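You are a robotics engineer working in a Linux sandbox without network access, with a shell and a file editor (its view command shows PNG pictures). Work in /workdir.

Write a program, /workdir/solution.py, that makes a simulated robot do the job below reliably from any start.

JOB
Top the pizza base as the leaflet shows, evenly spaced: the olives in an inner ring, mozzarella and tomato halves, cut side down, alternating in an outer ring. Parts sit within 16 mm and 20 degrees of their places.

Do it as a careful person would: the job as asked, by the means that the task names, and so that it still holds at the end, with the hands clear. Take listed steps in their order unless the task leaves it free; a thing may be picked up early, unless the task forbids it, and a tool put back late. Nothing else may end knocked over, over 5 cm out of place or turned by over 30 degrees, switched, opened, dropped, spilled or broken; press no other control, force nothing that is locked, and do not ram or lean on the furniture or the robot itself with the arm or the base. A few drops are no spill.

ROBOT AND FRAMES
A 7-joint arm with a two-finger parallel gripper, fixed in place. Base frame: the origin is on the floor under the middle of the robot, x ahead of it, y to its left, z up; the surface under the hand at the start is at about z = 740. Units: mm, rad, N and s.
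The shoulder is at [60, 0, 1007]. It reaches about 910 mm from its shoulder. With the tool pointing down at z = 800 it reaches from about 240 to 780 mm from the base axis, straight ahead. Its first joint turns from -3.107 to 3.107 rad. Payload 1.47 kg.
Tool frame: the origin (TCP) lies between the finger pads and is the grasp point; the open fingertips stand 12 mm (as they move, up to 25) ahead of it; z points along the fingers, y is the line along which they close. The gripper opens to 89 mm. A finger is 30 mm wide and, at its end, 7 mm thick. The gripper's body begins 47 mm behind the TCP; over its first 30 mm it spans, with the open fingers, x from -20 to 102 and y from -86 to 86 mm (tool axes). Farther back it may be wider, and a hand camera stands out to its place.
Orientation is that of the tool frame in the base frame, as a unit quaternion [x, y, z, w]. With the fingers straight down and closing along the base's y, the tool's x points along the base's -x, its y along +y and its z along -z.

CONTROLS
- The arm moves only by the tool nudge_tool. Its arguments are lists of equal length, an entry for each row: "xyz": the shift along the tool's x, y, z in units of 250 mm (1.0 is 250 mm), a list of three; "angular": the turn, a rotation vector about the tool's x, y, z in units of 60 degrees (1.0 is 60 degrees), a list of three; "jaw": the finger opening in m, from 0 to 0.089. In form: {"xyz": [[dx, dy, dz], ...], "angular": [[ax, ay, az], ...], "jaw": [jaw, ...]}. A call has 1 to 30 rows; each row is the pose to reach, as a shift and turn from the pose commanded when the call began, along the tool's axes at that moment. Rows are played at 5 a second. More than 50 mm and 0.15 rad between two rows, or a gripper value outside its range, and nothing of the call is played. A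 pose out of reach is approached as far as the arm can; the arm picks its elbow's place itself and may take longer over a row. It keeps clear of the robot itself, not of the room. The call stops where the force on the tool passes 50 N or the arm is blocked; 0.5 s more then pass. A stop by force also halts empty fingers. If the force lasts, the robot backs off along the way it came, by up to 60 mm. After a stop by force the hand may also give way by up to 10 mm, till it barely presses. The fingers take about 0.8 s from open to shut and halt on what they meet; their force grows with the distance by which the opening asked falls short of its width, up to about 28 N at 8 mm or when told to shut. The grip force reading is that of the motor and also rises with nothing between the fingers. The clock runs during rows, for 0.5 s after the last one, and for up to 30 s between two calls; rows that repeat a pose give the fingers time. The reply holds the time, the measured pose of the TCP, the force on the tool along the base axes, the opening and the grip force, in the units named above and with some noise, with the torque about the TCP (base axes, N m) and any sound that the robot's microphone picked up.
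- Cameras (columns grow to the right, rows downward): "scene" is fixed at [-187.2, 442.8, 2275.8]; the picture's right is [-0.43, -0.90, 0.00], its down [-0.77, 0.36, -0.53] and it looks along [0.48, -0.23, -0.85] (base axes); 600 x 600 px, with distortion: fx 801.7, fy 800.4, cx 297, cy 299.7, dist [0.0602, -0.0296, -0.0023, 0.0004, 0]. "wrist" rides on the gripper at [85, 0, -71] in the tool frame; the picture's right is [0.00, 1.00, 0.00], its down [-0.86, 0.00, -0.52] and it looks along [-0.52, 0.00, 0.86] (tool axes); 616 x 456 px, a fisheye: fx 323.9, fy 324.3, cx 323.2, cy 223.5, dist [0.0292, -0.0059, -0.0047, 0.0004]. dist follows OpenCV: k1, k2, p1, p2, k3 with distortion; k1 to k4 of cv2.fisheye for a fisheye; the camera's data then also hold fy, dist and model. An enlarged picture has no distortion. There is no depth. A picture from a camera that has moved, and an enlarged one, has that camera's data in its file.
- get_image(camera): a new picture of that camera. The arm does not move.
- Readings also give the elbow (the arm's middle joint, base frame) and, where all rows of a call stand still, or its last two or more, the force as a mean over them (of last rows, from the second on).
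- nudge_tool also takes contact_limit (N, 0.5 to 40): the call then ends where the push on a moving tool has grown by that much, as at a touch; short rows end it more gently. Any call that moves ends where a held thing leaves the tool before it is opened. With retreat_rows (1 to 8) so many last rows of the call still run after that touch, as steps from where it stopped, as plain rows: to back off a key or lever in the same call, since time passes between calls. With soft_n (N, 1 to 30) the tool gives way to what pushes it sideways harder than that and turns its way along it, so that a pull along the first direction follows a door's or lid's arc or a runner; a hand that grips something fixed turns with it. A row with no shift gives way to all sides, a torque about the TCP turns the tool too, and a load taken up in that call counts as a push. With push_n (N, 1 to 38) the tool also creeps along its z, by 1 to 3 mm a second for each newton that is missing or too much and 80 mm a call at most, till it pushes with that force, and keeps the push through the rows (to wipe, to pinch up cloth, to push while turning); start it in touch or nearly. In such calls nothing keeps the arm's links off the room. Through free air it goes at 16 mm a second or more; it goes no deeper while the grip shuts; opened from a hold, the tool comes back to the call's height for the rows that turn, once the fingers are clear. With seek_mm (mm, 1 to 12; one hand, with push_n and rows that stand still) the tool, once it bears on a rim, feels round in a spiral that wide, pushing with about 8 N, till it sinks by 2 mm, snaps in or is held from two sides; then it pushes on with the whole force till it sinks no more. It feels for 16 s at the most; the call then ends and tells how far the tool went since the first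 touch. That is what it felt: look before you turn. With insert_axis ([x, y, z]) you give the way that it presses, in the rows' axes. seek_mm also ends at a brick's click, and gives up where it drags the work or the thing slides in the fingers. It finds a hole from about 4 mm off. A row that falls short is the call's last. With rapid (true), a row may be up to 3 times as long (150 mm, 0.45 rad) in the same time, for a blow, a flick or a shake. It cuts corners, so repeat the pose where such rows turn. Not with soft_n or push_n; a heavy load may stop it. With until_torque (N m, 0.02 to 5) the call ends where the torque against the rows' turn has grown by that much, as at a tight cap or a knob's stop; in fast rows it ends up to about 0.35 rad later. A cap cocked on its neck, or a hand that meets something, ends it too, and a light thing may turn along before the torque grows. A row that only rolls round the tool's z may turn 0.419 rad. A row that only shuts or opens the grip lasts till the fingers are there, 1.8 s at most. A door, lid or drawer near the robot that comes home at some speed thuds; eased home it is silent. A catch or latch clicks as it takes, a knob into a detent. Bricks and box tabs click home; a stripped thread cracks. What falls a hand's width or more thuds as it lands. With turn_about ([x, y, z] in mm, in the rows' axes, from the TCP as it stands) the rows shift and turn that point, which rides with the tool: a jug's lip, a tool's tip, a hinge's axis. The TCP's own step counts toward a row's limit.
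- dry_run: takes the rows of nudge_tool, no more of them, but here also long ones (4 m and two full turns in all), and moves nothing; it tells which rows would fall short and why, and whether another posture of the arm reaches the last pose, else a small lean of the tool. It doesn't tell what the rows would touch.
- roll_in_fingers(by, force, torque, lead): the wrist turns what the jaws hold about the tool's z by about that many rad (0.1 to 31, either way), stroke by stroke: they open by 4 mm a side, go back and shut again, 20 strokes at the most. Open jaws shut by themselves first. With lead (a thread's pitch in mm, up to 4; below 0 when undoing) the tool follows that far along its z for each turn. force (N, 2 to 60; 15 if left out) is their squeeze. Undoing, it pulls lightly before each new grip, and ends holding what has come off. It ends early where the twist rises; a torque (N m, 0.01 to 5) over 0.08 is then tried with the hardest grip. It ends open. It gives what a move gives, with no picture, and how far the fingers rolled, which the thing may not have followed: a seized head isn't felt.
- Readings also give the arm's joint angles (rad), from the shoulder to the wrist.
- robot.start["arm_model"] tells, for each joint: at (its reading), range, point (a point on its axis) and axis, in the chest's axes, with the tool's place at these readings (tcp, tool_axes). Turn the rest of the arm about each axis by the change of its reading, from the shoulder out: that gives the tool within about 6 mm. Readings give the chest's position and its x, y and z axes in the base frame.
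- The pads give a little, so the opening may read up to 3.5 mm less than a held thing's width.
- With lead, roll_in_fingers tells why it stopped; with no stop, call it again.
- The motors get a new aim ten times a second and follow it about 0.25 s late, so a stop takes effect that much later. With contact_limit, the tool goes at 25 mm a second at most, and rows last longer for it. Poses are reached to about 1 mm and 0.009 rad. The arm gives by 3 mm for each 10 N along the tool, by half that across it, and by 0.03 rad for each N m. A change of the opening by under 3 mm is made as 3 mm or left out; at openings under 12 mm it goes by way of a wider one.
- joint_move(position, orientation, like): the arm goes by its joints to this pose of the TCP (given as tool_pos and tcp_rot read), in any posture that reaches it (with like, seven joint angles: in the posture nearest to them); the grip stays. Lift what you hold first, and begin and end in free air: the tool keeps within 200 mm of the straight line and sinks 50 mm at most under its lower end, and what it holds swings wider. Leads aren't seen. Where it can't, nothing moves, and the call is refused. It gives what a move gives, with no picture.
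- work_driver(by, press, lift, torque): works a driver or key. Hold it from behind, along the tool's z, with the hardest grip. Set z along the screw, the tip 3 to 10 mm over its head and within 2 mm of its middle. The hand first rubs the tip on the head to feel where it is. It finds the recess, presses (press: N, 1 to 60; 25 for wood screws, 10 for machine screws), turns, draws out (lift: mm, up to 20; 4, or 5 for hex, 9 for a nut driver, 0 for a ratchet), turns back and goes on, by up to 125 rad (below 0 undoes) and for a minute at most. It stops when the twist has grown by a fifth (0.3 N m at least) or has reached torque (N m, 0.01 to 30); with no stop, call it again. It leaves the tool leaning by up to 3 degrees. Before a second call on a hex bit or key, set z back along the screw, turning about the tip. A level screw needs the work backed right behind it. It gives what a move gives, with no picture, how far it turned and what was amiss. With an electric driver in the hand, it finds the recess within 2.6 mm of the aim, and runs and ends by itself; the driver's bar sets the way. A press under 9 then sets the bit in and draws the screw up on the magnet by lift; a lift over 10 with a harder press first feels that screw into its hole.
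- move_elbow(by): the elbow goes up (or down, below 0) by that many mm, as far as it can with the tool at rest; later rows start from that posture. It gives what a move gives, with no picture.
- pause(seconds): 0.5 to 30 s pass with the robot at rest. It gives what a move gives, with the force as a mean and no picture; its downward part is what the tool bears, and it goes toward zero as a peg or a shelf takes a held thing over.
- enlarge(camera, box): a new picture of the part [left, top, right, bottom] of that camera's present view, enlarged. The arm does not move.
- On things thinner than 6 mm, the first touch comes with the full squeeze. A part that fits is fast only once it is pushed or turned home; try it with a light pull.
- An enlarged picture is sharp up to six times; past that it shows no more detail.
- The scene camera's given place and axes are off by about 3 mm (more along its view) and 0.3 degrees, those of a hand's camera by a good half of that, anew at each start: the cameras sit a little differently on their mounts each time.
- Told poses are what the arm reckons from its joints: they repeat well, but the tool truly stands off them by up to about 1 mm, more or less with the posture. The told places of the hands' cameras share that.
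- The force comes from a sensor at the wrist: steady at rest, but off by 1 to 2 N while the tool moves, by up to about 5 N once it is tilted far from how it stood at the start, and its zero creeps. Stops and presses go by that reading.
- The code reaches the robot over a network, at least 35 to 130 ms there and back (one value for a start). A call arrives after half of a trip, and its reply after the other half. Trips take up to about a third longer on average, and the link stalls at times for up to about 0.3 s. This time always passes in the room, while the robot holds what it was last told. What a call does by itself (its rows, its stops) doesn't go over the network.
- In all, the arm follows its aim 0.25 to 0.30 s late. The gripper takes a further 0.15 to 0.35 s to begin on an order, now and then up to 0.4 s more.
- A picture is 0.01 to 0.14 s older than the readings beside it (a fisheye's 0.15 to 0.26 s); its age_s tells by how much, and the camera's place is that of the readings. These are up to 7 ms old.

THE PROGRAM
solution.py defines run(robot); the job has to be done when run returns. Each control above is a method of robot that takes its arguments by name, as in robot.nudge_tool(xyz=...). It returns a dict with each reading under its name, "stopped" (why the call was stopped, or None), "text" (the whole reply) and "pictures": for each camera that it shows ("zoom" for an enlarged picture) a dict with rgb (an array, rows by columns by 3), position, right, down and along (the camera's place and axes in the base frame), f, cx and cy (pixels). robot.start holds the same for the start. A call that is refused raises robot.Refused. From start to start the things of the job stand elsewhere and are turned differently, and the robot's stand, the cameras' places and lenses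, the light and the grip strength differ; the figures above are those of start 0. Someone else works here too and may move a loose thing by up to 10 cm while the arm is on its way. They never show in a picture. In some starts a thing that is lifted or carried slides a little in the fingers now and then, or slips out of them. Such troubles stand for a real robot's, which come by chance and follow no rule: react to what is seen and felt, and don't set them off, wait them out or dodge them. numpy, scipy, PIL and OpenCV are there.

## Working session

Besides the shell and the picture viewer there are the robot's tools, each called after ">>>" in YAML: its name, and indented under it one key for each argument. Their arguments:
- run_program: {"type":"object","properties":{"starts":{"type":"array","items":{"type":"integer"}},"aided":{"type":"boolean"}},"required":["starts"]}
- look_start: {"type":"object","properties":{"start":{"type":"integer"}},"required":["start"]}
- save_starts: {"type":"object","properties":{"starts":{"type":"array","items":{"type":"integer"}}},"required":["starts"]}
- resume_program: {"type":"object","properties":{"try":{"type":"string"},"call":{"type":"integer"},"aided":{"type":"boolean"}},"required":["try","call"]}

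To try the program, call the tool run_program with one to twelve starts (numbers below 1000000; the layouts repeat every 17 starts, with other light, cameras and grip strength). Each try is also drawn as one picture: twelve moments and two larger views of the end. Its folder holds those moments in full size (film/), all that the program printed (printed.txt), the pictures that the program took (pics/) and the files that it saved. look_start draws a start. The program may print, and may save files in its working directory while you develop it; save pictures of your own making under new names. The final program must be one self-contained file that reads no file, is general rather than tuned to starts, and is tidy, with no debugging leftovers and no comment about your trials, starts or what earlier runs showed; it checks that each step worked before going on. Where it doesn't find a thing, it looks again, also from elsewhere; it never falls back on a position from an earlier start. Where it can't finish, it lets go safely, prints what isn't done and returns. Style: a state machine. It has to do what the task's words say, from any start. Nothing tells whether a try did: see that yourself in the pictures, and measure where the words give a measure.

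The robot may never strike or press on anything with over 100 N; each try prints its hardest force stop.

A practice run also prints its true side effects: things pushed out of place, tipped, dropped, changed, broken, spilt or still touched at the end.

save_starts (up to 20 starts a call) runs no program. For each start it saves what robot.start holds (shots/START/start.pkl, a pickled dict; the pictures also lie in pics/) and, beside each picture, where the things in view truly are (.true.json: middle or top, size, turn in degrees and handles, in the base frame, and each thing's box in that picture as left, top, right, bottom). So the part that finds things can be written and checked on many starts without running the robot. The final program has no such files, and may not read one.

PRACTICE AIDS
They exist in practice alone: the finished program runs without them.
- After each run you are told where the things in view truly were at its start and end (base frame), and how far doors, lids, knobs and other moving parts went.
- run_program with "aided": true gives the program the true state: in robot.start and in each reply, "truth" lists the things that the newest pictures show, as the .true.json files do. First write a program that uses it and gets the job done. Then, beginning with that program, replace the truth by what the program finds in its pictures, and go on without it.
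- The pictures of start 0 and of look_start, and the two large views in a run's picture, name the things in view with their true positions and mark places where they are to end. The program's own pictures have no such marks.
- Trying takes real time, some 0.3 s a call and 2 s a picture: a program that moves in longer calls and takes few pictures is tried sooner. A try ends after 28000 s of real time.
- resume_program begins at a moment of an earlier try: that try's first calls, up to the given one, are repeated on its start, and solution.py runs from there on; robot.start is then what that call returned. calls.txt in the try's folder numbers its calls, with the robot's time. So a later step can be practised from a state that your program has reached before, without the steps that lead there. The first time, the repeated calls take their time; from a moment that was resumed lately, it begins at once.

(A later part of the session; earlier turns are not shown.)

```bash
cd /workdir/runs/011_start0; sed -n '320,350p;446,580p' printed.txt | cut -c1-220
```

```text
[inspect] #492 t=800 real=855 tomato half [487. 359. 768.]
    fit tomato half [481.7 358.3 758.1] sc 0.69 lean 50 yaw -3 foot 742.1 err [0.7 0.3 2.1] tilt 45 yaw 54.0
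[pick] #499 t=807 real=864 
    plan 9.1 grip 5.3 psi -11 tilt 13 w 26.1 m 5 held [ 6.5  0.  16.8] stretch 439 -> [419. -12. 740.] psi 91 tilt -38 z 769.5
      #502 t=815.7 rows 22 lim 3.0 z=776.9 F=[-0.5, -0.3, 0.1] jaw 36.1 gap 36.1 sq 0.1 
      #503 t=816.6 rows 1 lim 3.0 z=775.8 F=[-0.2, -0.2, -0.1] jaw 36.1 gap 36.1 sq 0.1 
      #504 t=818.1 rows 22 lim 1.5 z=774.8 F=[-0.1, -0.6, 0.1] jaw 36.1 gap 36.1 sq 0.1 stopped in row 4: the force on the tool changed by as much as was asked; the commanded pose now lies on the ro
tomato half: the fingers met something
      #505 t=819.4 rows 3 lim None z=774.8 F=[-0.1, -0.6, 0.2] jaw 36.1 gap 36.1 sq 0.1 
    errs [-1.9] sq 0.0 q [0.202, 0.504, 0.6, 2.012, -0.752, 0.7, 1.492]
[inspect] #506 t=821 real=873 tomato half [482. 358. 756.]
    fit tomato half [481.3 358.4 758.1] sc 0.70 lean 50 yaw -3 foot 742.1 err [0.3 0.4 2.1] tilt 45 yaw 54.0
[pick] #513 t=828 real=881 
    plan 19.3 grip 15.5 psi -11 tilt 13 w 26.1 m 5 held [ 6.5  0.  16.8] stretch 439 -> [419. -12. 740.] psi 91 tilt -38 z 769.5
      #516 t=836.2 rows 22 lim 3.0 z=777.9 F=[0.4, -0.6, 0.6] jaw 36.1 gap 36.1 sq 0.1 
      #517 t=837.0 rows 1 lim 3.0 z=775.1 F=[-0.4, -0.3, 0.3] jaw 36.1 gap 36.1 sq 0.1 
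      #518 t=838.4 rows 22 lim 1.5 z=774.6 F=[-0.3, -0.6, 0.7] jaw 36.1 gap 36.1 sq 0.0 stopped in row 3: the force on the tool changed by as much as was asked; the commanded pose now lies on the ro
tomato half: the fingers met something
      #519 t=839.7 rows 3 lim None z=774.6 F=[-0.4, -0.4, 0.5] jaw 36.1 gap 36.1 sq 0.1 
    errs [-1.9] sq 0.0 q [0.202, 0.506, 0.602, 2.012, -0.756, 0.703, 1.496]
[inspect] #520 t=841 real=891 tomato half [481. 358. 756.]
    fit tomato half [481.4 358.4 758.3] sc 0.70 lean 50 yaw -3 foot 742.3 err [0.4 0.4 2.3] tilt 45 yaw 54.0
[pick] #527 t=848 real=900 
    plan 29.4 grip 25.5 psi -11 tilt 13 w 26.1 m 5 held [ 6.5  0.  16.8] stretch 439 -> [419. -12. 740.] psi 91 tilt -38 z 769.5
      #530 t=856.5 rows 22 lim 3.0 z=778.4 F=[-0.1, -0.7, 0.0] jaw 36.1 gap 36.1 sq 0.0 
      #531 t=857.5 rows 1 lim 3.0 z=776.0 F=[0.0, -0.2, -0.2] jaw 36.1 gap 36.1 sq 0.0 
      #532 t=858.8 rows 22 lim 1.5 z=774.6 F=[-0.1, -0.7, 0.2] jaw 36.1 gap 36.1 sq 0.0 stopped in row 4: the force on the tool changed by as much as was asked; the commanded pose now lies on the ro
tomato half: the fingers met something
      #533 t=860.1 rows 3 lim None z=774.6 F=[-0.2, -0.6, 0.0] jaw 36.1 gap 36.1 sq 0.0 
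    errs [-1.9] sq 0.0 q [0.19, 0.508, 0.613, 2.014, -0.766, 0.702, 1.496]
[inspect] #534 t=862 real=912 tomato half [481. 358. 757.]
      #675 t=1095.5 rows 3 lim None z=782.7 F=[-0.2, -1.0, 0.1] jaw 36.1 gap 36.1 sq 0.1 
    errs [-1.9] sq 0.1 q [-0.077, 1.367, 1.271, 1.087, -0.634, 1.705, -2.021]
[inspect] #676 t=1097 real=1153 tomato half [481. 358. 756.]
    fit tomato half [481.6 358.4 758.9] sc 0.69 lean 47 yaw -3 foot 742.9 err [0.6 0.4 2.9] tilt 44 yaw 54.0
[pick] #683 t=1106 real=1164 
    plan 89.0 grip 85.6 psi -11 tilt 13 w 26.1 m 5 held [ 6.6 -0.  16.7] stretch 439 -> [419. -12. 740.] psi 91 tilt -33 z 769.8
      #686 t=1114.7 rows 22 lim 3.0 z=778.1 F=[-0.4, -0.3, -0.2] jaw 36.1 gap 36.1 sq 0.1 
      #687 t=1115.6 rows 1 lim 3.0 z=776.2 F=[-0.1, -0.2, 0.4] jaw 36.1 gap 36.1 sq 0.1 
      #688 t=1117.1 rows 22 lim 1.5 z=774.7 F=[-0.2, -0.6, 0.0] jaw 36.1 gap 36.1 sq 0.1 stopped in row 4: the force on the tool changed by as much as was asked; the commanded pose now lies on the ro
      #690 t=1119.7 rows 3 lim None z=777.8 F=[-0.4, -0.6, -0.4] jaw 28.1 gap 28.0 sq 0.0 
      #691 t=1121.0 rows 3 lim None z=777.9 F=[-0.3, -0.6, 0.0] jaw 24.9 gap 25.5 sq 1.0 
      #692 t=1122.2 rows 3 lim None z=777.8 F=[-0.3, -0.3, -0.4] jaw 28.1 gap 28.3 sq 0.1 
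      #693 t=1123.8 rows 3 lim None z=777.8 F=[-0.2, -0.3, -0.5] jaw 23.9 gap 24.9 sq 3.4 
    errs [-1.9] sq 3.5 q [0.316, 0.503, 0.471, 2.014, -0.696, 0.649, 1.47]
[carry] #694 t=1125 real=1181 
    errs [-1.9] sq 3.6 q [-0.377, -0.007, 0.634, 2.519, -0.721, 0.923, -0.792]
[put_down] #695 t=1129 real=1185 
      #696 t=1133.8 rows 19 lim 3.0 z=778.6 F=[0.2, -0.5, -0.4] jaw 23.9 gap 24.9 sq 3.8 
      #697 t=1136.5 rows 20 lim 1.5 z=772.3 F=[0.0, -0.2, -0.1] jaw 23.9 gap 24.9 sq 3.5 stopped in row 10: the force on the tool changed by as much as was asked; the commanded pose now lies on the r
      #698 t=1138.1 rows 3 lim None z=772.3 F=[0.0, -0.3, -0.3] jaw 31.1 gap 30.5 sq 0.1 
[inspect] #699 t=1140 real=1194 tomato half [419. -12. 750.]
    fit tomato half [419.5 -18.5 751.5] sc 0.85 lean 2 yaw -2 foot 741.1 err [0.5 0.5 1.5] tilt 0 yaw 148.0
[pick] #706 t=1146 real=1203 
    plan 3.9 grip 0.5 psi 21 tilt 0 w 26.2 m 5 held [ 0.1 -0.  17.1] stretch 284 -> [562.   4. 765.] psi 18 tilt 0 z 792.6
      #709 t=1156.1 rows 22 lim 3.0 z=778.6 F=[-0.4, -0.5, 0.0] jaw 36.2 gap 36.4 sq 0.0 
      #710 t=1157.4 rows 3 lim 3.0 z=770.8 F=[-0.5, -0.3, -0.2] jaw 36.2 gap 36.4 sq 0.1 
      #711 t=1160.2 rows 22 lim 1.5 z=764.6 F=[0.0, -0.5, 0.3] jaw 36.2 gap 36.4 sq 0.2 stopped in row 10: the force on the tool changed by as much as was asked; the commanded pose now lies on the r
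      #713 t=1163.0 rows 3 lim None z=766.8 F=[-0.7, -0.8, -0.2] jaw 28.2 gap 28.3 sq 0.0 
      #714 t=1164.2 rows 3 lim None z=766.9 F=[-0.6, -0.7, -0.1] jaw 25.0 gap 26.3 sq 3.7 
    errs [-1.6] sq 3.6 q [-0.981, 0.07, 0.911, 2.644, -0.129, 0.457, -0.312]
[carry] #715 t=1166 real=1216 
    errs [-1.6] sq 4.3 q [-0.764, 0.407, 0.813, 2.079, -0.405, 0.815, -0.026]
[put_down] #717 t=1168 real=1220 
      #718 t=1171.1 rows 11 lim 3.0 z=801.7 F=[0.0, -0.9, 0.0] jaw 25.0 gap 26.3 sq 4.2 
      #719 t=1174.8 rows 21 lim 1.5 z=791.5 F=[0.1, -0.5, 0.1] jaw 25.0 gap 26.3 sq 3.3 stopped in row 15: the force on the tool changed by as much as was asked; the commanded pose now lies on the r
      #720 t=1176.4 rows 3 lim None z=791.5 F=[0.0, -0.3, 0.0] jaw 31.2 gap 31.1 sq 0.1 
[inspect] #721 t=1178 real=1232 tomato half [562.   4. 775.]
    fit tomato half [560.    3.5 776.9] sc 0.85 lean 0 yaw 0 foot 766.9 err [-1.  -0.5  1.9] tilt 0 yaw 145.0
[inspect] #727 t=1184 real=1239 tomato half [464. 270. 768.]
    fit tomato half [464.5 268.1 751.8] sc 0.85 lean 2 yaw 0 foot 741.3 err [-0.5  0.1  1.8] tilt 0 yaw 161.0
[pick] #734 t=1192 real=1248 
    plan 4.4 grip 0.6 psi 18 tilt 0 w 26.2 m 5 held [-0.  -0.1 17. ] stretch 409 -> [729.  58. 765.] psi 18 tilt 0 z 792.6
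      #737 t=1200.0 rows 22 lim 3.0 z=778.6 F=[-0.3, -0.4, -0.5] jaw 36.2 gap 36.1 sq 0.0 
      #738 t=1201.3 rows 3 lim 3.0 z=772.0 F=[-0.9, -0.2, 0.1] jaw 36.2 gap 36.1 sq 0.1 
      #739 t=1204.3 rows 22 lim 1.5 z=764.6 F=[-0.8, -1.0, 0.3] jaw 36.2 gap 36.1 sq 0.2 stopped in row 12: the force on the tool changed by as much as was asked; the commanded pose now lies on the r
      #741 t=1207.1 rows 3 lim None z=766.5 F=[-0.4, -0.1, -0.1] jaw 28.2 gap 28.0 sq 0.0 
      #742 t=1208.4 rows 3 lim None z=766.5 F=[-0.4, -0.1, 0.0] jaw 25.0 gap 25.5 sq 1.5 
      #743 t=1209.7 rows 3 lim None z=766.5 F=[-0.4, -0.1, 0.0] jaw 28.2 gap 28.8 sq 0.2 
      #744 t=1212.0 rows 3 lim None z=766.8 F=[-0.5, -0.2, 0.4] jaw 24.4 gap 22.1 sq 18.4 stopped in row 3: the held thing left the tool; the commanded pose is now the measured one
      #745 t=1213.5 rows 3 lim None z=766.8 F=[-0.4, -0.1, -0.1] jaw 28.6 gap 28.8 sq 0.1 
      #746 t=1214.8 rows 3 lim None z=766.8 F=[-0.4, -0.1, -0.2] jaw 25.4 gap 25.5 sq 0.0 
      #747 t=1216.1 rows 3 lim None z=766.8 F=[-0.4, -0.1, -0.1] jaw 28.6 gap 28.8 sq 0.0 
      #748 t=1217.8 rows 3 lim None z=766.8 F=[-0.4, -0.2, -0.1] jaw 24.4 gap 24.9 sq 0.1 
      #749 t=1219.1 rows 3 lim None z=766.8 F=[-0.5, -0.1, 0.0] jaw 27.6 gap 27.7 sq 0.1 
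      #750 t=1220.6 rows 3 lim None z=766.8 F=[-0.4, -0.1, 0.0] jaw 23.4 gap 23.5 sq 0.0 
      #751 t=1221.9 rows 3 lim None z=766.8 F=[-0.5, -0.1, -0.1] jaw 26.6 gap 26.9 sq 0.1 
      #752 t=1223.6 rows 3 lim None z=766.8 F=[-0.4, -0.2, -0.1] jaw 22.4 gap 23.2 sq 0.7 
tomato half: the fingers closed on nothing
      #753 t=1225.3 rows 3 lim None z=766.8 F=[-0.4, -0.1, -0.1] jaw 36.2 gap 36.1 sq 0.1 
    errs [-1.6] sq 0.0 q [-1.513, -0.663, 2.047, 2.131, 0.81, 0.845, -0.295]
[inspect] #754 t=1227 real=1273 tomato half [465. 268. 750.]
    fit tomato half [464.2 269.9 750.3] sc 0.59 lean 24 yaw -6 foot 736.2 err [-0.8  1.9  0.3] tilt 0 yaw 162.0
[pick] #761 t=1234 real=1282 
    plan 4.7 grip 3.1 psi 95 tilt -13 w 26.2 m 5 held [ 0.5 -0.  16.4] stretch 441 -> [419. -12. 740.] psi 91 tilt 7 z 767.5
      #764 t=1243.7 rows 22 lim 3.0 z=778.9 F=[-0.1, -0.2, -0.5] jaw 36.2 gap 36.1 sq 0.1 
      #765 t=1245.5 rows 4 lim 3.0 z=770.6 F=[-0.2, -0.9, -0.1] jaw 36.2 gap 36.1 sq 0.1 stopped in row 4: the force on the tool changed by as much as was asked; the commanded pose now lies on the ro
tomato half: the fingers met something
      #766 t=1246.8 rows 3 lim None z=770.6 F=[-0.2, -0.9, -0.3] jaw 36.2 gap 36.1 sq 0.1 
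    errs [-1.6] sq 0.1 q [-1.922, -0.466, 2.553, 2.044, 0.082, 0.831, -1.054]
[inspect] #767 t=1248 real=1296 tomato half [464. 270. 749.]
    fit tomato half [465.9 267.8 751.1] sc 0.58 lean 20 yaw -1 foot 737.6 err [ 0.9 -0.2  1.1] tilt 0 yaw 162.0
[pick] #774 t=1257 real=1306 
    plan 4.2 grip 2.5 psi -11 tilt -13 w 26.4 m 5 held [ 0.3 -0.2 17. ] stretch 455 -> [419. -12. 740.] psi 91 tilt 2 z 768.3
      #777 t=1265.5 rows 22 lim 3.0 z=778.1 F=[-0.6, -0.4, -0.4] jaw 36.4 gap 36.1 sq 0.2 
      #778 t=1266.8 rows 3 lim 3.0 z=769.9 F=[-0.5, -0.9, -0.5] jaw 36.4 gap 36.1 sq 0.1 
      #779 t=1268.7 rows 22 lim 1.5 z=767.3 F=[-0.5, -0.5, 0.0] jaw 36.4 gap 36.1 sq 0.1 stopped in row 6: the force on the tool changed by as much as was asked; the commanded pose now lies on the ro
      #781 t=1271.5 rows 3 lim None z=769.2 F=[-0.6, -0.5, -0.4] jaw 28.4 gap 28.0 sq 0.1 
      #782 t=1272.8 rows 3 lim None z=769.2 F=[-0.6, -0.5, -0.4] jaw 25.2 gap 25.2 sq 0.1 
      #783 t=1274.1 rows 3 lim None z=769.2 F=[-0.6, -0.6, -0.3] jaw 28.4 gap 28.0 sq 0.0 
      #784 t=1275.4 rows 3 lim None z=769.2 F=[-0.6, -0.5, -0.3] jaw 24.2 gap 24.1 sq 0.0 
      #785 t=1276.7 rows 3 lim None z=769.2 F=[-0.5, -0.5, -0.4] jaw 27.4 gap 27.2 sq 0.1 
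      #786 t=1278.0 rows 3 lim None z=769.2 F=[-0.5, -0.5, -0.4] jaw 23.2 gap 23.5 sq 1.5 
      #787 t=1279.2 rows 3 lim None z=769.2 F=[-0.5, -0.6, -0.4] jaw 26.4 gap 26.3 sq 0.0 
      #788 t=1280.5 rows 3 lim None z=769.2 F=[-0.5, -0.6, -0.3] jaw 22.6 gap 23.2 sq 2.2 
    errs [-1.6] sq 2.2 q [-1.916, -0.62, 2.36, 1.95, 0.667, 1.037, 0.253]
[carry] #789 t=1282 real=1327 
    errs [-1.6] sq 1.8 q [-2.002, 0.363, 1.911, 2.602, -0.461, 0.723, -1.288]
[put_down] #790 t=1286 real=1332 
      #791 t=1290.4 rows 19 lim 3.0 z=777.8 F=[-0.5, -0.2, 0.2] jaw 22.6 gap 23.2 sq 1.5 
      #792 t=1292.8 rows 21 lim 1.5 z=772.5 F=[-0.3, -0.6, -0.6] jaw 22.6 gap 23.2 sq 2.2 stopped in row 9: the force on the tool changed by as much as was asked; the commanded pose now lies on the ro
      #793 t=1294.5 rows 3 lim None z=772.5 F=[-0.2, -0.6, -0.5] jaw 31.4 gap 31.1 sq 0.1 
[inspect] #794 t=1296 real=1343 tomato half [419. -12. 750.]
    fit tomato half [420.3 -11.2 751.5] sc 0.60 lean 10 yaw -1 foot 739.3 err [0.3 0.8 1.5] tilt 0 yaw -96.0
[pick] #801 t=1302 real=1351 
    plan 3.9 grip 0.2 psi 44 tilt 0 w 26.2 m 5 held [ 0.5  0.  16.3] stretch 284 -> [729.  58. 765.] psi 18 tilt 0 z 793.4
      #804 t=1311.3 rows 22 lim 3.0 z=777.2 F=[-0.2, -1.0, -0.3] jaw 36.2 gap 36.1 sq 0.0 
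      #805 t=1312.6 rows 3 lim 3.0 z=769.6 F=[0.0, -0.6, -0.3] jaw 36.2 gap 36.1 sq 0.0 
      #806 t=1315.1 rows 22 lim 1.5 z=764.7 F=[-0.6, -0.9, 0.0] jaw 36.2 gap 36.1 sq 0.0 stopped in row 10: the force on the tool changed by as much as was asked; the commanded pose now lies on the r
      #808 t=1317.9 rows 3 lim None z=767.8 F=[-0.5, -0.7, -0.3] jaw 28.2 gap 28.0 sq 0.0 
      #809 t=1319.2 rows 3 lim None z=767.8 F=[-0.6, -0.8, -0.3] jaw 25.0 gap 25.2 sq 7.9 
      #810 t=1320.9 rows 3 lim None z=767.8 F=[-0.5, -0.9, -0.3] jaw 29.2 gap 28.8 sq 0.1 
      #811 t=1322.2 rows 3 lim None z=767.8 F=[-0.6, -0.8, -0.4] jaw 26.0 gap 26.0 sq 0.1 
      #812 t=1323.5 rows 3 lim None z=767.8 F=[-0.5, -0.9, -0.4] jaw 29.2 gap 28.8 sq 0.1 
      #813 t=1324.9 rows 3 lim None z=767.8 F=[-0.5, -1.0, -0.4] jaw 25.0 gap 24.9 sq 0.0 
      #814 t=1326.2 rows 3 lim None z=767.8 F=[-0.5, -0.9, -0.4] jaw 28.2 gap 28.0 sq 0.0 
      #815 t=1327.5 rows 3 lim None z=767.8 F=[-0.5, -0.9, -0.5] jaw 24.0 gap 24.4 sq 1.3 
      #816 t=1328.8 rows 3 lim None z=767.8 F=[-0.5, -0.8, -0.4] jaw 27.2 gap 27.2 sq 0.1 
      #817 t=1330.0 rows 3 lim None z=767.8 F=[-0.5, -0.9, -0.4] jaw 23.4 gap 24.4 sq 1.7 
      #818 t=1331.3 rows 3 lim None z=767.8 F=[-0.5, -1.0, -0.4] jaw 26.6 gap 26.9 sq 0.1 
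      #819 t=1332.8 rows 3 lim None z=767.8 F=[-0.6, -0.9, -0.4] jaw 22.8 gap 24.1 sq 2.5 
    errs [0.3] sq 2.2 q [-2.386, -0.059, 2.365, 2.642, 0.098, 0.461, -0.873]
[carry] #820 t=1334 real=1373 
    errs [0.3] sq 2.7 q [-2.693, -0.939, 2.525, 1.166, 0.524, 1.189, -0.476]
[put_down] #822 t=1338 real=1377 
      #823 t=1340.9 rows 11 lim 3.0 z=802.4 F=[-0.4, -0.7, -0.7] jaw 22.8 gap 24.1 sq 2.7 
      #824 t=1344.7 rows 21 lim 1.5 z=792.3 F=[-0.9, -0.5, -0.5] jaw 22.8 gap 24.1 sq 2.5 stopped in row 16: the force on the tool changed by as much as was asked; the commanded pose now lies on the r
      #825 t=1346.2 rows 3 lim None z=792.3 F=[-0.6, -0.6, -0.8] jaw 31.2 gap 30.8 sq 0.2 
[inspect] #826 t=1348 real=1388 tomato half [729.  58. 775.]
    fit tomato half [728.9  57.8 776.4] sc 0.65 lean 4 yaw 0 foot 765.6 err [-0.1 -0.2  1.4] tilt 0 yaw -123.0
[review] #832 t=1354 real=1396 
    pizza (array([646. ,  30.8, 765. ]), 18) placed 18 loose []
[finish] #834 t=1357 real=1401 
The pizza is topped.
```

```bash
cd /workdir/runs; for r in 010_start3 011_start*; do echo == $r; awk '{for(i=1;i<=NF;i++) if($i=="sq" && $(i+1)>5.0 && $0 ~ /rows/) print}' $r/printed.txt | cut -c1-200; grep -n "left the tool" $r/printed.txt | cut -c1-200; done; sed -n '738,748p' 011_start0/calls.txt | cut -c1-400
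```

```text
== 010_start3
      #52 t=93.0 rows 3 lim None z=787.3 F=[0.7, 0.1, 0.0] jaw 16.8 gap 17.9 sq 6.6 
      #56 t=98.7 rows 3 lim None z=787.3 F=[0.7, 0.0, -0.2] jaw 16.7 gap 17.9 sq 5.7 
      #60 t=105.8 rows 10 lim 3.0 z=804.9 F=[0.3, -0.1, 0.0] jaw 16.7 gap 17.9 sq 5.2 
      #61 t=109.6 rows 20 lim 1.5 z=794.6 F=[0.1, 0.0, 0.1] jaw 16.7 gap 17.9 sq 5.1 stopped in row 16: the force on the tool changed by as much as was asked; the commanded pose now lies on the r
      #110 t=182.2 rows 3 lim None z=786.3 F=[0.6, 0.2, -0.2] jaw 16.7 gap 17.9 sq 5.5 
      #201 t=338.5 rows 3 lim None z=786.2 F=[0.1, 0.2, -0.1] jaw 26.1 gap 28.2 sq 5.9 
      #205 t=346.0 rows 10 lim 3.0 z=803.2 F=[0.4, 0.4, -0.6] jaw 26.1 gap 28.2 sq 5.8 
      #206 t=349.6 rows 20 lim 1.5 z=793.4 F=[0.3, 0.4, -0.2] jaw 26.1 gap 28.2 sq 5.9 stopped in row 15: the force on the tool changed by as much as was asked; the commanded pose now lies on the r
      #257 t=424.4 rows 3 lim None z=784.6 F=[-0.2, 0.6, -0.1] jaw 25.9 gap 27.5 sq 6.0 
      #261 t=430.9 rows 10 lim 3.0 z=801.9 F=[0.0, 0.0, -0.5] jaw 25.9 gap 27.5 sq 6.5 
      #262 t=434.4 rows 20 lim 1.5 z=791.9 F=[-0.2, 0.5, 0.2] jaw 25.9 gap 27.5 sq 6.8 stopped in row 15: the force on the tool changed by as much as was asked; the commanded pose now lies on the r
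      #288 t=474.1 rows 10 lim 3.0 z=802.1 F=[0.2, 0.6, -0.2] jaw 26.7 gap 28.5 sq 5.2 
      #289 t=477.6 rows 20 lim 1.5 z=791.8 F=[0.1, 0.4, -0.2] jaw 26.7 gap 28.5 sq 5.2 stopped in row 15: the force on the tool changed by as much as was asked; the commanded pose now lies on the r
      #394 t=635.4 rows 3 lim None z=784.9 F=[0.1, 0.5, -0.7] jaw 24.0 gap 25.6 sq 5.9 
      #421 t=678.8 rows 3 lim None z=785.4 F=[-0.1, 0.2, -0.8] jaw 24.0 gap 25.6 sq 5.9 
      #425 t=685.3 rows 10 lim 3.0 z=802.2 F=[0.0, 0.2, -0.8] jaw 24.0 gap 25.6 sq 6.3 
      #426 t=688.9 rows 21 lim 1.5 z=792.0 F=[-0.1, 0.1, -0.5] jaw 24.0 gap 25.9 sq 6.5 stopped in row 15: the force on the tool changed by as much as was asked; the commanded pose now lies on the r
      #448 t=719.5 rows 3 lim None z=784.7 F=[0.1, 0.4, -0.4] jaw 24.0 gap 25.9 sq 7.5 
      #480 t=768.6 rows 3 lim None z=766.6 F=[0.2, 0.4, -0.7] jaw 24.1 gap 25.9 sq 7.4 
72:      #114 t=189.1 rows 10 lim 3.0 z=804.6 F=[0.5, 0.0, 0.0] jaw 16.7 gap 15.7 sq 0.0 stopped in row 10: the held thing left the tool; the commanded pose is now the measured one
== 011_start0
      #744 t=1212.0 rows 3 lim None z=766.8 F=[-0.5, -0.2, 0.4] jaw 24.4 gap 22.1 sq 18.4 stopped in row 3: the held thing left the tool; the commanded pose is now the measured one
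      #809 t=1319.2 rows 3 lim None z=767.8 F=[-0.6, -0.8, -0.3] jaw 25.0 gap 25.2 sq 7.9 
57:      #89 t=150.6 rows 10 lim 3.0 z=803.4 F=[-0.2, -0.6, 1.6] jaw 16.5 gap 16.5 sq 0.2 stopped in row 10: the held thing left the tool; the commanded pose is now the measured one
76:      #122 t=208.0 rows 3 lim None z=786.0 F=[-0.1, -0.5, -0.1] jaw 17.2 gap 16.8 sq 0.1 stopped in row 3: the held thing left the tool; the commanded pose is now the measured one
175:      #271 t=450.2 rows 3 lim None z=788.0 F=[-0.4, -0.4, 0.1] jaw 26.5 gap 27.2 sq 0.1 stopped in row 3: the held thing left the tool; the commanded pose is now the measured one
240:      #369 t=599.1 rows 3 lim None z=785.2 F=[-0.3, -0.8, 0.5] jaw 27.4 gap 28.3 sq 3.2 stopped in row 3: the held thing left the tool; the commanded pose is now the measured one
494:      #744 t=1212.0 rows 3 lim None z=766.8 F=[-0.5, -0.2, 0.4] jaw 24.4 gap 22.1 sq 18.4 stopped in row 3: the held thing left the tool; the commanded pose is now the measured one
== 011_start1
      #141 t=235.0 rows 3 lim None z=786.1 F=[-0.2, -0.1, 0.1] jaw 17.7 gap 16.8 sq 19.7 
      #856 t=1516.2 rows 3 lim None z=767.2 F=[-0.1, -0.1, 0.2] jaw 24.3 gap 26.5 sq 5.1 
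      #862 t=1532.9 rows 21 lim 1.5 z=766.9 F=[0.0, -0.3, 0.1] jaw 24.3 gap 26.1 sq 5.4 stopped in row 15: the force on the tool changed by as much as was asked; the commanded pose now lies on the r
      #922 t=1647.7 rows 3 lim None z=767.2 F=[-0.3, -0.2, 0.1] jaw 24.4 gap 22.6 sq 16.9 
94:      #147 t=244.2 rows 3 lim None z=786.1 F=[-0.3, -0.2, 0.1] jaw 16.7 gap 17.2 sq 0.1 stopped in row 3: the held thing left the tool; the commanded pose is now the measured one
96:      #149 t=247.9 rows 3 lim None z=786.1 F=[-0.2, -0.2, 0.0] jaw 15.7 gap 16.8 sq 1.3 stopped in row 3: the held thing left the tool; the commanded pose is now the measured one
247:      #373 t=624.0 rows 3 lim None z=785.5 F=[-0.3, -0.1, -0.2] jaw 27.2 gap 36.3 sq 0.1 stopped in row 3: the held thing left the tool; the commanded pose is now the measured one
323:      #489 t=810.6 rows 3 lim None z=785.5 F=[-0.2, -0.2, 0.1] jaw 25.1 gap 26.1 sq 0.4 stopped in row 3: the held thing left the tool; the commanded pose is now the measured one
399:      #609 t=1033.7 rows 3 lim None z=784.7 F=[-0.1, -0.5, 0.2] jaw 25.0 gap 26.1 sq 1.2 stopped in row 3: the held thing left the tool; the commanded pose is now the measured one
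606:      #928 t=1656.6 rows 3 lim None z=767.3 F=[-0.3, -0.2, -0.2] jaw 23.4 gap 26.1 sq 1.6 stopped in row 3: the held thing left the tool; the commanded pose is now the measured one
718:      #1100 t=1990.2 rows 3 lim None z=767.2 F=[-0.4, -0.3, -0.2] jaw 23.9 gap 33.1 sq 0.5 stopped in row 3: the held thing left the tool; the commanded pose is now the measured one
766:      #1172 t=2129.6 rows 3 lim None z=766.7 F=[-0.1, -0.6, -0.4] jaw 24.0 gap 28.9 sq 1.3 stopped in row 3: the held thing left the tool; the commanded pose is now the measured one
== 011_start2
      #83 t=135.2 rows 3 lim None z=785.9 F=[-0.1, 0.0, -0.1] jaw 17.7 gap 17.2 sq 20.7 
      #116 t=189.0 rows 3 lim None z=787.2 F=[-0.2, -0.2, 0.1] jaw 17.7 gap 17.2 sq 23.7 
      #178 t=286.6 rows 3 lim None z=785.5 F=[0.0, -0.2, 0.1] jaw 23.8 gap 23.5 sq 19.2 
== 011_start9
84:      #137 t=224.9 rows 3 lim None z=785.9 F=[0.1, 0.2, 0.0] jaw 17.7 gap 26.5 sq 0.9 stopped in row 3: the held thing left the tool; the commanded pose is now the measured one
246:      #380 t=611.5 rows 3 lim None z=793.4 F=[-0.8, 0.7, 0.3] jaw 28.0 gap 37.7 sq 0.1 stopped in row 3: the held thing left the tool; the commanded pose is now the measured one
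738 1201.3 s nudge_tool
739 1204.3 s nudge_tool
740 1205.4 s nudge_tool
741 1207.1 s nudge_tool
742 1208.4 s nudge_tool
743 1209.7 s nudge_tool
744 1212.0 s nudge_tool
745 1213.5 s nudge_tool
746 1214.8 s nudge_tool
747 1216.1 s nudge_tool
748 1217.8 s nudge_tool
```

```bash
cd /workdir/runs; ls 007_start0 005_start2 008_start2 009_start2; for r in 003_start2 004_start2 005_start2 006_start2 008_start2 009_start2; do echo == $r; wc -l $r/printed.txt; done
```

```text
005_start2:
calls.txt
film
film.png
pics
printed.txt
solution.py

007_start0:
calls.txt
film
film.png
log.pkl
pics
printed.txt
solution.py

008_start2:
calls.txt
film
film.png
log.pkl
pics
printed.txt
solution.py

009_start2:
calls.txt
film
film.png
pics
printed.txt
solution.py
== 003_start2
14 003_start2/printed.txt
== 004_start2
58 004_start2/printed.txt
== 005_start2
55 005_start2/printed.txt
== 006_start2
8 006_start2/printed.txt
== 008_start2
19 008_start2/printed.txt
== 009_start2
13 009_start2/printed.txt
```

```bash
cd /workdir/runs; sed -n '84,102p' 011_start1/printed.txt | cut -c1-170; echo; sed -n '594,612p' 011_start1/printed.txt | cut -c1-170; echo; sed -n '240,252p' 011_start1/printed.txt | cut -c1-170; echo; grep -n -B5 -A12 "sq 20.7\|sq 23.7\|sq 19.2" 011_start2/printed.txt | cut -c1-170
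```

```text
    plan 5.0 grip 0.3 psi -24 tilt 0 w 18.9 m 5 held [-0.5  0.  19. ] stretch 519 -> [607. -60. 765.] psi -90 tilt 0 z 793.5
      #137 t=227.8 rows 17 lim 3.0 z=790.7 F=[-0.4, -0.1, 0.0] jaw 28.9 gap 29.2 sq 0.1 
      #138 t=230.9 rows 22 lim 1.5 z=783.1 F=[-0.7, 0.1, 0.8] jaw 28.9 gap 29.2 sq 0.0 stopped in row 12: the force on the tool changed by as much as was asked; the comma
      #140 t=233.7 rows 3 lim None z=786.1 F=[-0.3, -0.2, 0.0] jaw 20.9 gap 21.1 sq 0.1 
      #141 t=235.0 rows 3 lim None z=786.1 F=[-0.2, -0.1, 0.1] jaw 17.7 gap 16.8 sq 19.7 
      #142 t=236.7 rows 3 lim None z=786.1 F=[-0.3, -0.2, 0.1] jaw 21.9 gap 21.8 sq 0.1 
      #143 t=238.0 rows 3 lim None z=786.1 F=[-0.3, -0.2, 0.0] jaw 18.7 gap 18.7 sq 0.1 
      #144 t=239.4 rows 3 lim None z=786.1 F=[-0.1, -0.1, 0.0] jaw 21.9 gap 21.8 sq 0.0 
      #145 t=240.9 rows 3 lim None z=786.1 F=[-0.2, -0.1, -0.1] jaw 17.7 gap 17.9 sq 0.1 
      #146 t=242.2 rows 3 lim None z=786.1 F=[-0.2, -0.2, -0.1] jaw 20.9 gap 21.1 sq 0.1 
      #147 t=244.2 rows 3 lim None z=786.1 F=[-0.3, -0.2, 0.1] jaw 16.7 gap 17.2 sq 0.1 stopped in row 3: the held thing left the tool; the commanded pose is now the meas
      #148 t=245.5 rows 3 lim None z=786.1 F=[-0.3, -0.3, 0.0] jaw 19.9 gap 19.9 sq 0.0 
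      #149 t=247.9 rows 3 lim None z=786.1 F=[-0.2, -0.2, 0.0] jaw 15.7 gap 16.8 sq 1.3 stopped in row 3: the held thing left the tool; the commanded pose is now the meas
      #150 t=249.8 rows 3 lim None z=786.1 F=[0.0, -0.2, -0.1] jaw 18.9 gap 19.5 sq 0.1 
      #151 t=251.5 rows 3 lim None z=786.1 F=[-0.1, -0.2, -0.1] jaw 15.1 gap 16.4 sq 3.0 
    errs [-5.] sq 3.6 q [-0.501, 0.62, -0.024, 1.686, 0.017, 0.84, -0.119]
[carry] #152 t=253 real=289 
carry: the pizza has moved
[recover] #154 t=256 real=295 

      #915 t=1636.2 rows 22 lim 3.0 z=779.0 F=[-0.2, -0.2, 0.2] jaw 36.2 gap 35.9 sq 0.1 
      #916 t=1637.5 rows 3 lim 3.0 z=772.0 F=[-0.3, -0.3, 0.1] jaw 36.2 gap 35.9 sq 0.1 
      #917 t=1640.3 rows 22 lim 1.5 z=764.6 F=[-0.4, -0.4, -0.1] jaw 36.2 gap 35.9 sq 0.1 stopped in row 11: the force on the tool changed by as much as was asked; the co
      #919 t=1643.1 rows 3 lim None z=766.9 F=[-0.3, -0.1, -0.3] jaw 28.2 gap 28.1 sq 0.1 
      #920 t=1644.4 rows 3 lim None z=767.0 F=[-0.4, -0.1, -0.2] jaw 25.0 gap 25.7 sq 1.5 
      #921 t=1645.7 rows 3 lim None z=767.0 F=[-0.4, 0.0, -0.1] jaw 28.2 gap 28.9 sq 0.0 
      #922 t=1647.7 rows 3 lim None z=767.2 F=[-0.3, -0.2, 0.1] jaw 24.4 gap 22.6 sq 16.9 
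      #923 t=1649.2 rows 3 lim None z=767.2 F=[-0.4, -0.2, -0.2] jaw 28.6 gap 28.5 sq 0.1 
      #924 t=1650.5 rows 3 lim None z=767.2 F=[-0.5, -0.1, -0.1] jaw 25.4 gap 25.4 sq 0.0 
      #925 t=1651.8 rows 3 lim None z=767.2 F=[-0.3, 0.0, -0.1] jaw 28.6 gap 28.5 sq 0.0 
      #926 t=1653.0 rows 3 lim None z=767.2 F=[-0.2, -0.1, -0.3] jaw 24.4 gap 25.0 sq 0.8 
      #927 t=1654.3 rows 3 lim None z=767.2 F=[-0.3, 0.0, -0.2] jaw 27.6 gap 27.7 sq 0.1 
      #928 t=1656.6 rows 3 lim None z=767.3 F=[-0.3, -0.2, -0.2] jaw 23.4 gap 26.1 sq 1.6 stopped in row 3: the held thing left the tool; the commanded pose is now the me
      #929 t=1657.9 rows 3 lim None z=767.3 F=[-0.4, -0.1, -0.2] jaw 26.6 gap 26.9 sq 0.1 
      #930 t=1659.3 rows 3 lim None z=767.4 F=[-0.2, -0.2, -0.1] jaw 22.8 gap 23.8 sq 1.5 
    errs [-2.1] sq 1.6 q [-0.25, -0.161, 0.215, 2.875, 0.072, 0.428, -0.099]
[carry] #931 t=1661 real=1775 
carry: the pizza has moved
[recover] #933 t=1664 real=1780 

[pick] #364 t=606 real=655 
    plan 3.4 grip 0.1 psi -15 tilt 0 w 29.4 m 5 held [ 0.   0.  17.1] stretch 572 -> [651. -94. 765.] psi -55 tilt 0 z 793.1
      #367 t=614.0 rows 18 lim 3.0 z=788.0 F=[0.0, -0.3, 0.4] jaw 39.4 gap 39.4 sq 0.1 
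      #368 t=616.7 rows 22 lim 1.5 z=782.0 F=[-0.5, -0.6, 0.7] jaw 39.4 gap 39.4 sq 0.0 stopped in row 11: the force on the tool changed by as much as was asked; the comm
      #370 t=619.5 rows 3 lim None z=785.4 F=[-0.4, -0.3, -0.2] jaw 31.4 gap 31.2 sq 0.0 
      #371 t=620.8 rows 3 lim None z=785.4 F=[-0.3, -0.2, -0.3] jaw 28.2 gap 28.9 sq 0.4 
      #372 t=622.0 rows 3 lim None z=785.4 F=[-0.3, -0.1, -0.3] jaw 31.4 gap 31.6 sq 0.2 
      #373 t=624.0 rows 3 lim None z=785.5 F=[-0.3, -0.1, -0.2] jaw 27.2 gap 36.3 sq 0.1 stopped in row 3: the held thing left the tool; the commanded pose is now the mea
      #374 t=625.5 rows 3 lim None z=785.5 F=[-0.2, -0.2, -0.2] jaw 30.4 gap 30.0 sq 0.0 
      #375 t=626.8 rows 3 lim None z=785.6 F=[-0.3, -0.2, -0.2] jaw 26.2 gap 28.1 sq 3.7 
    errs [-5.1] sq 3.2 q [-2.227, -0.951, 2.396, 1.354, 0.674, 1.091, 0.335]
[carry] #376 t=628 real=677 
    errs [-5.1] sq 3.1 q [-2.574, -0.841, 2.171, 1.6, 0.756, 1.117, 0.36]

45-[pick] #76 t=120 real=146 
46-    plan 6.9 grip 1.9 psi 43 tilt 0 w 18.9 m 5 held [-4.5 -0.  18.9] stretch 584 -> [ 605. -110.  765.] psi -90 tilt 0 z 793.4
47-      #79 t=128.6 rows 17 lim 3.0 z=788.8 F=[0.0, 0.0, 0.1] jaw 28.9 gap 29.2 sq 0.1 
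48-      #80 t=131.3 rows 22 lim 1.5 z=782.9 F=[-0.4, 0.3, 0.6] jaw 28.9 gap 28.8 sq 0.0 stopped in row 11: the force on the tool changed by as much as was asked; the com
49-      #82 t=134.0 rows 3 lim None z=785.9 F=[-0.2, -0.2, -0.1] jaw 20.9 gap 21.2 sq 0.1 
50:      #83 t=135.2 rows 3 lim None z=785.9 F=[-0.1, 0.0, -0.1] jaw 17.7 gap 17.2 sq 20.7 
51-      #84 t=136.9 rows 3 lim None z=785.9 F=[-0.5, -0.1, 0.0] jaw 21.9 gap 21.5 sq 0.1 
52-      #85 t=138.1 rows 3 lim None z=785.9 F=[-0.3, 0.0, 0.0] jaw 18.7 gap 18.8 sq 0.5 
53-      #86 t=139.9 rows 3 lim None z=785.9 F=[-0.5, -0.1, -0.1] jaw 21.9 gap 21.5 sq 0.0 
54-      #87 t=141.1 rows 3 lim None z=785.9 F=[-0.3, 0.0, 0.1] jaw 17.7 gap 18.5 sq 1.1 
55-      #88 t=142.3 rows 3 lim None z=785.9 F=[-0.4, -0.1, -0.2] jaw 20.9 gap 21.2 sq 0.0 
56-      #89 t=144.0 rows 3 lim None z=785.9 F=[-0.3, -0.2, 0.0] jaw 17.1 gap 18.5 sq 2.0 
57-    errs [2.7] sq 1.9 q [-0.85, 0.866, 0.283, 1.292, -0.253, 1.019, -1.288]
58-[carry] #90 t=145 real=173 
59-    errs [2.7] sq 1.8 q [-0.152, 0.449, -0.059, 1.854, 0.031, 0.84, 1.349]
60-[put_down] #92 t=150 real=180 
61-      #93 t=152.8 rows 10 lim 3.0 z=802.1 F=[-0.1, 0.1, 0.0] jaw 17.1 gap 18.5 sq 2.1 
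62-      #94 t=156.3 rows 20 lim 1.5 z=792.3 F=[0.0, 0.2, 0.3] jaw 17.1 gap 18.5 sq 2.1 stopped in row 15: the force on the tool changed by as much as was asked; the comm
--
68-[pick] #109 t=175 real=207 
69-    plan 7.8 grip 2.6 psi -69 tilt -11 w 18.9 m 5 held [ 4.5 -0.  20.1] stretch 605 -> [605. -26. 765.] psi -90 tilt -11 z 795.1
70-      #112 t=182.1 rows 17 lim 3.0 z=792.2 F=[0.0, -0.1, 0.2] jaw 28.9 gap 29.2 sq 0.1 
71-      #113 t=185.1 rows 22 lim 1.5 z=785.1 F=[0.0, 0.0, 0.2] jaw 28.9 gap 29.2 sq 0.0 stopped in row 12: the force on the tool changed by as much as was asked; the com
72-      #115 t=187.8 rows 3 lim None z=787.2 F=[-0.2, -0.1, -0.2] jaw 20.9 gap 21.2 sq 0.1 
73:      #116 t=189.0 rows 3 lim None z=787.2 F=[-0.2, -0.2, 0.1] jaw 17.7 gap 17.2 sq 23.7 
74-      #117 t=190.4 rows 3 lim None z=787.2 F=[-0.1, 0.0, 0.1] jaw 21.9 gap 21.5 sq 0.0 
75-      #118 t=191.7 rows 3 lim None z=787.2 F=[-0.1, 0.1, -0.1] jaw 18.7 gap 18.5 sq 0.1 
76-      #119 t=192.9 rows 3 lim None z=787.2 F=[-0.3, 0.0, -0.1] jaw 21.9 gap 21.5 sq 0.1 
77-      #120 t=194.1 rows 3 lim None z=787.2 F=[0.0, 0.0, 0.0] jaw 17.7 gap 18.0 sq 1.1 
78-      #121 t=195.3 rows 3 lim None z=787.2 F=[-0.2, 0.1, -0.2] jaw 20.9 gap 21.2 sq 0.0 
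79-      #122 t=196.6 rows 3 lim None z=787.2 F=[-0.1, 0.0, 0.0] jaw 17.1 gap 18.0 sq 2.1 
80-    errs [2.5] sq 2.1 q [-0.518, 0.916, 0.017, 1.141, 0.117, 1.232, 0.653]
81-[carry] #123 t=198 real=230 
82-    errs [2.5] sq 1.3 q [-0.154, 0.428, 0.045, 1.883, 0.232, 0.866, 1.306]
83-[put_down] #125 t=201 real=235 
84-      #126 t=203.8 rows 10 lim 3.0 z=804.1 F=[-0.3, -0.2, 0.0] jaw 17.1 gap 18.0 sq 1.9 
85-      #127 t=207.4 rows 20 lim 1.5 z=794.0 F=[-0.1, 0.1, 0.0] jaw 17.1 gap 18.0 sq 2.1 stopped in row 15: the force on the tool changed by as much as was asked; the co
--
110-[pick] #171 t=273 real=317 
111-    plan 13.7 grip 8.1 psi 0 tilt 0 w 25.0 m 5 held [ 0.  -0.5 18.8] stretch 517 -> [569. -47. 765.] psi -120 tilt 0 z 793.3
112-      #174 t=279.6 rows 17 lim 3.0 z=789.3 F=[0.1, -0.2, 0.0] jaw 35.0 gap 35.2 sq 0.0 
113-      #175 t=282.8 rows 22 lim 1.5 z=782.0 F=[0.0, -0.1, 0.5] jaw 35.0 gap 35.2 sq 0.2 stopped in row 13: the force on the tool changed by as much as was asked; the c
114-      #177 t=285.4 rows 3 lim None z=785.4 F=[0.1, -0.1, -0.1] jaw 27.0 gap 27.2 sq 0.1 
115:      #178 t=286.6 rows 3 lim None z=785.5 F=[0.0, -0.2, 0.1] jaw 23.8 gap 23.5 sq 19.2 
116-      #179 t=288.3 rows 3 lim None z=785.5 F=[0.1, 0.0, 0.0] jaw 28.0 gap 28.5 sq 0.0 
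117-      #180 t=289.5 rows 3 lim None z=785.5 F=[-0.1, 0.0, 0.0] jaw 24.8 gap 24.8 sq 0.9 
118-      #181 t=290.7 rows 3 lim None z=785.5 F=[-0.1, 0.1, 0.0] jaw 28.0 gap 27.5 sq 0.0 
119-      #182 t=292.4 rows 3 lim None z=785.5 F=[0.0, 0.0, -0.1] jaw 23.8 gap 24.5 sq 1.2 
120-      #183 t=293.6 rows 3 lim None z=785.5 F=[-0.1, 0.0, -0.1] jaw 27.0 gap 27.2 sq 0.1 
121-      #184 t=295.2 rows 3 lim None z=785.5 F=[-0.1, -0.1, 0.0] jaw 23.2 gap 24.5 sq 1.5 
122-      #185 t=296.5 rows 3 lim None z=785.5 F=[0.0, -0.1, 0.0] jaw 26.4 gap 27.2 sq 0.1 
123-      #186 t=298.1 rows 3 lim None z=785.5 F=[-0.2, 0.0, -0.1] jaw 22.6 gap 24.0 sq 3.4 
124-    errs [1.7] sq 3.6 q [-0.559, 0.618, 0.061, 1.691, -0.052, 0.84, -0.471]
125-[carry] #187 t=300 real=347 
126-carry: the pizza has moved
127-[recover] #189 t=304 real=352 
```

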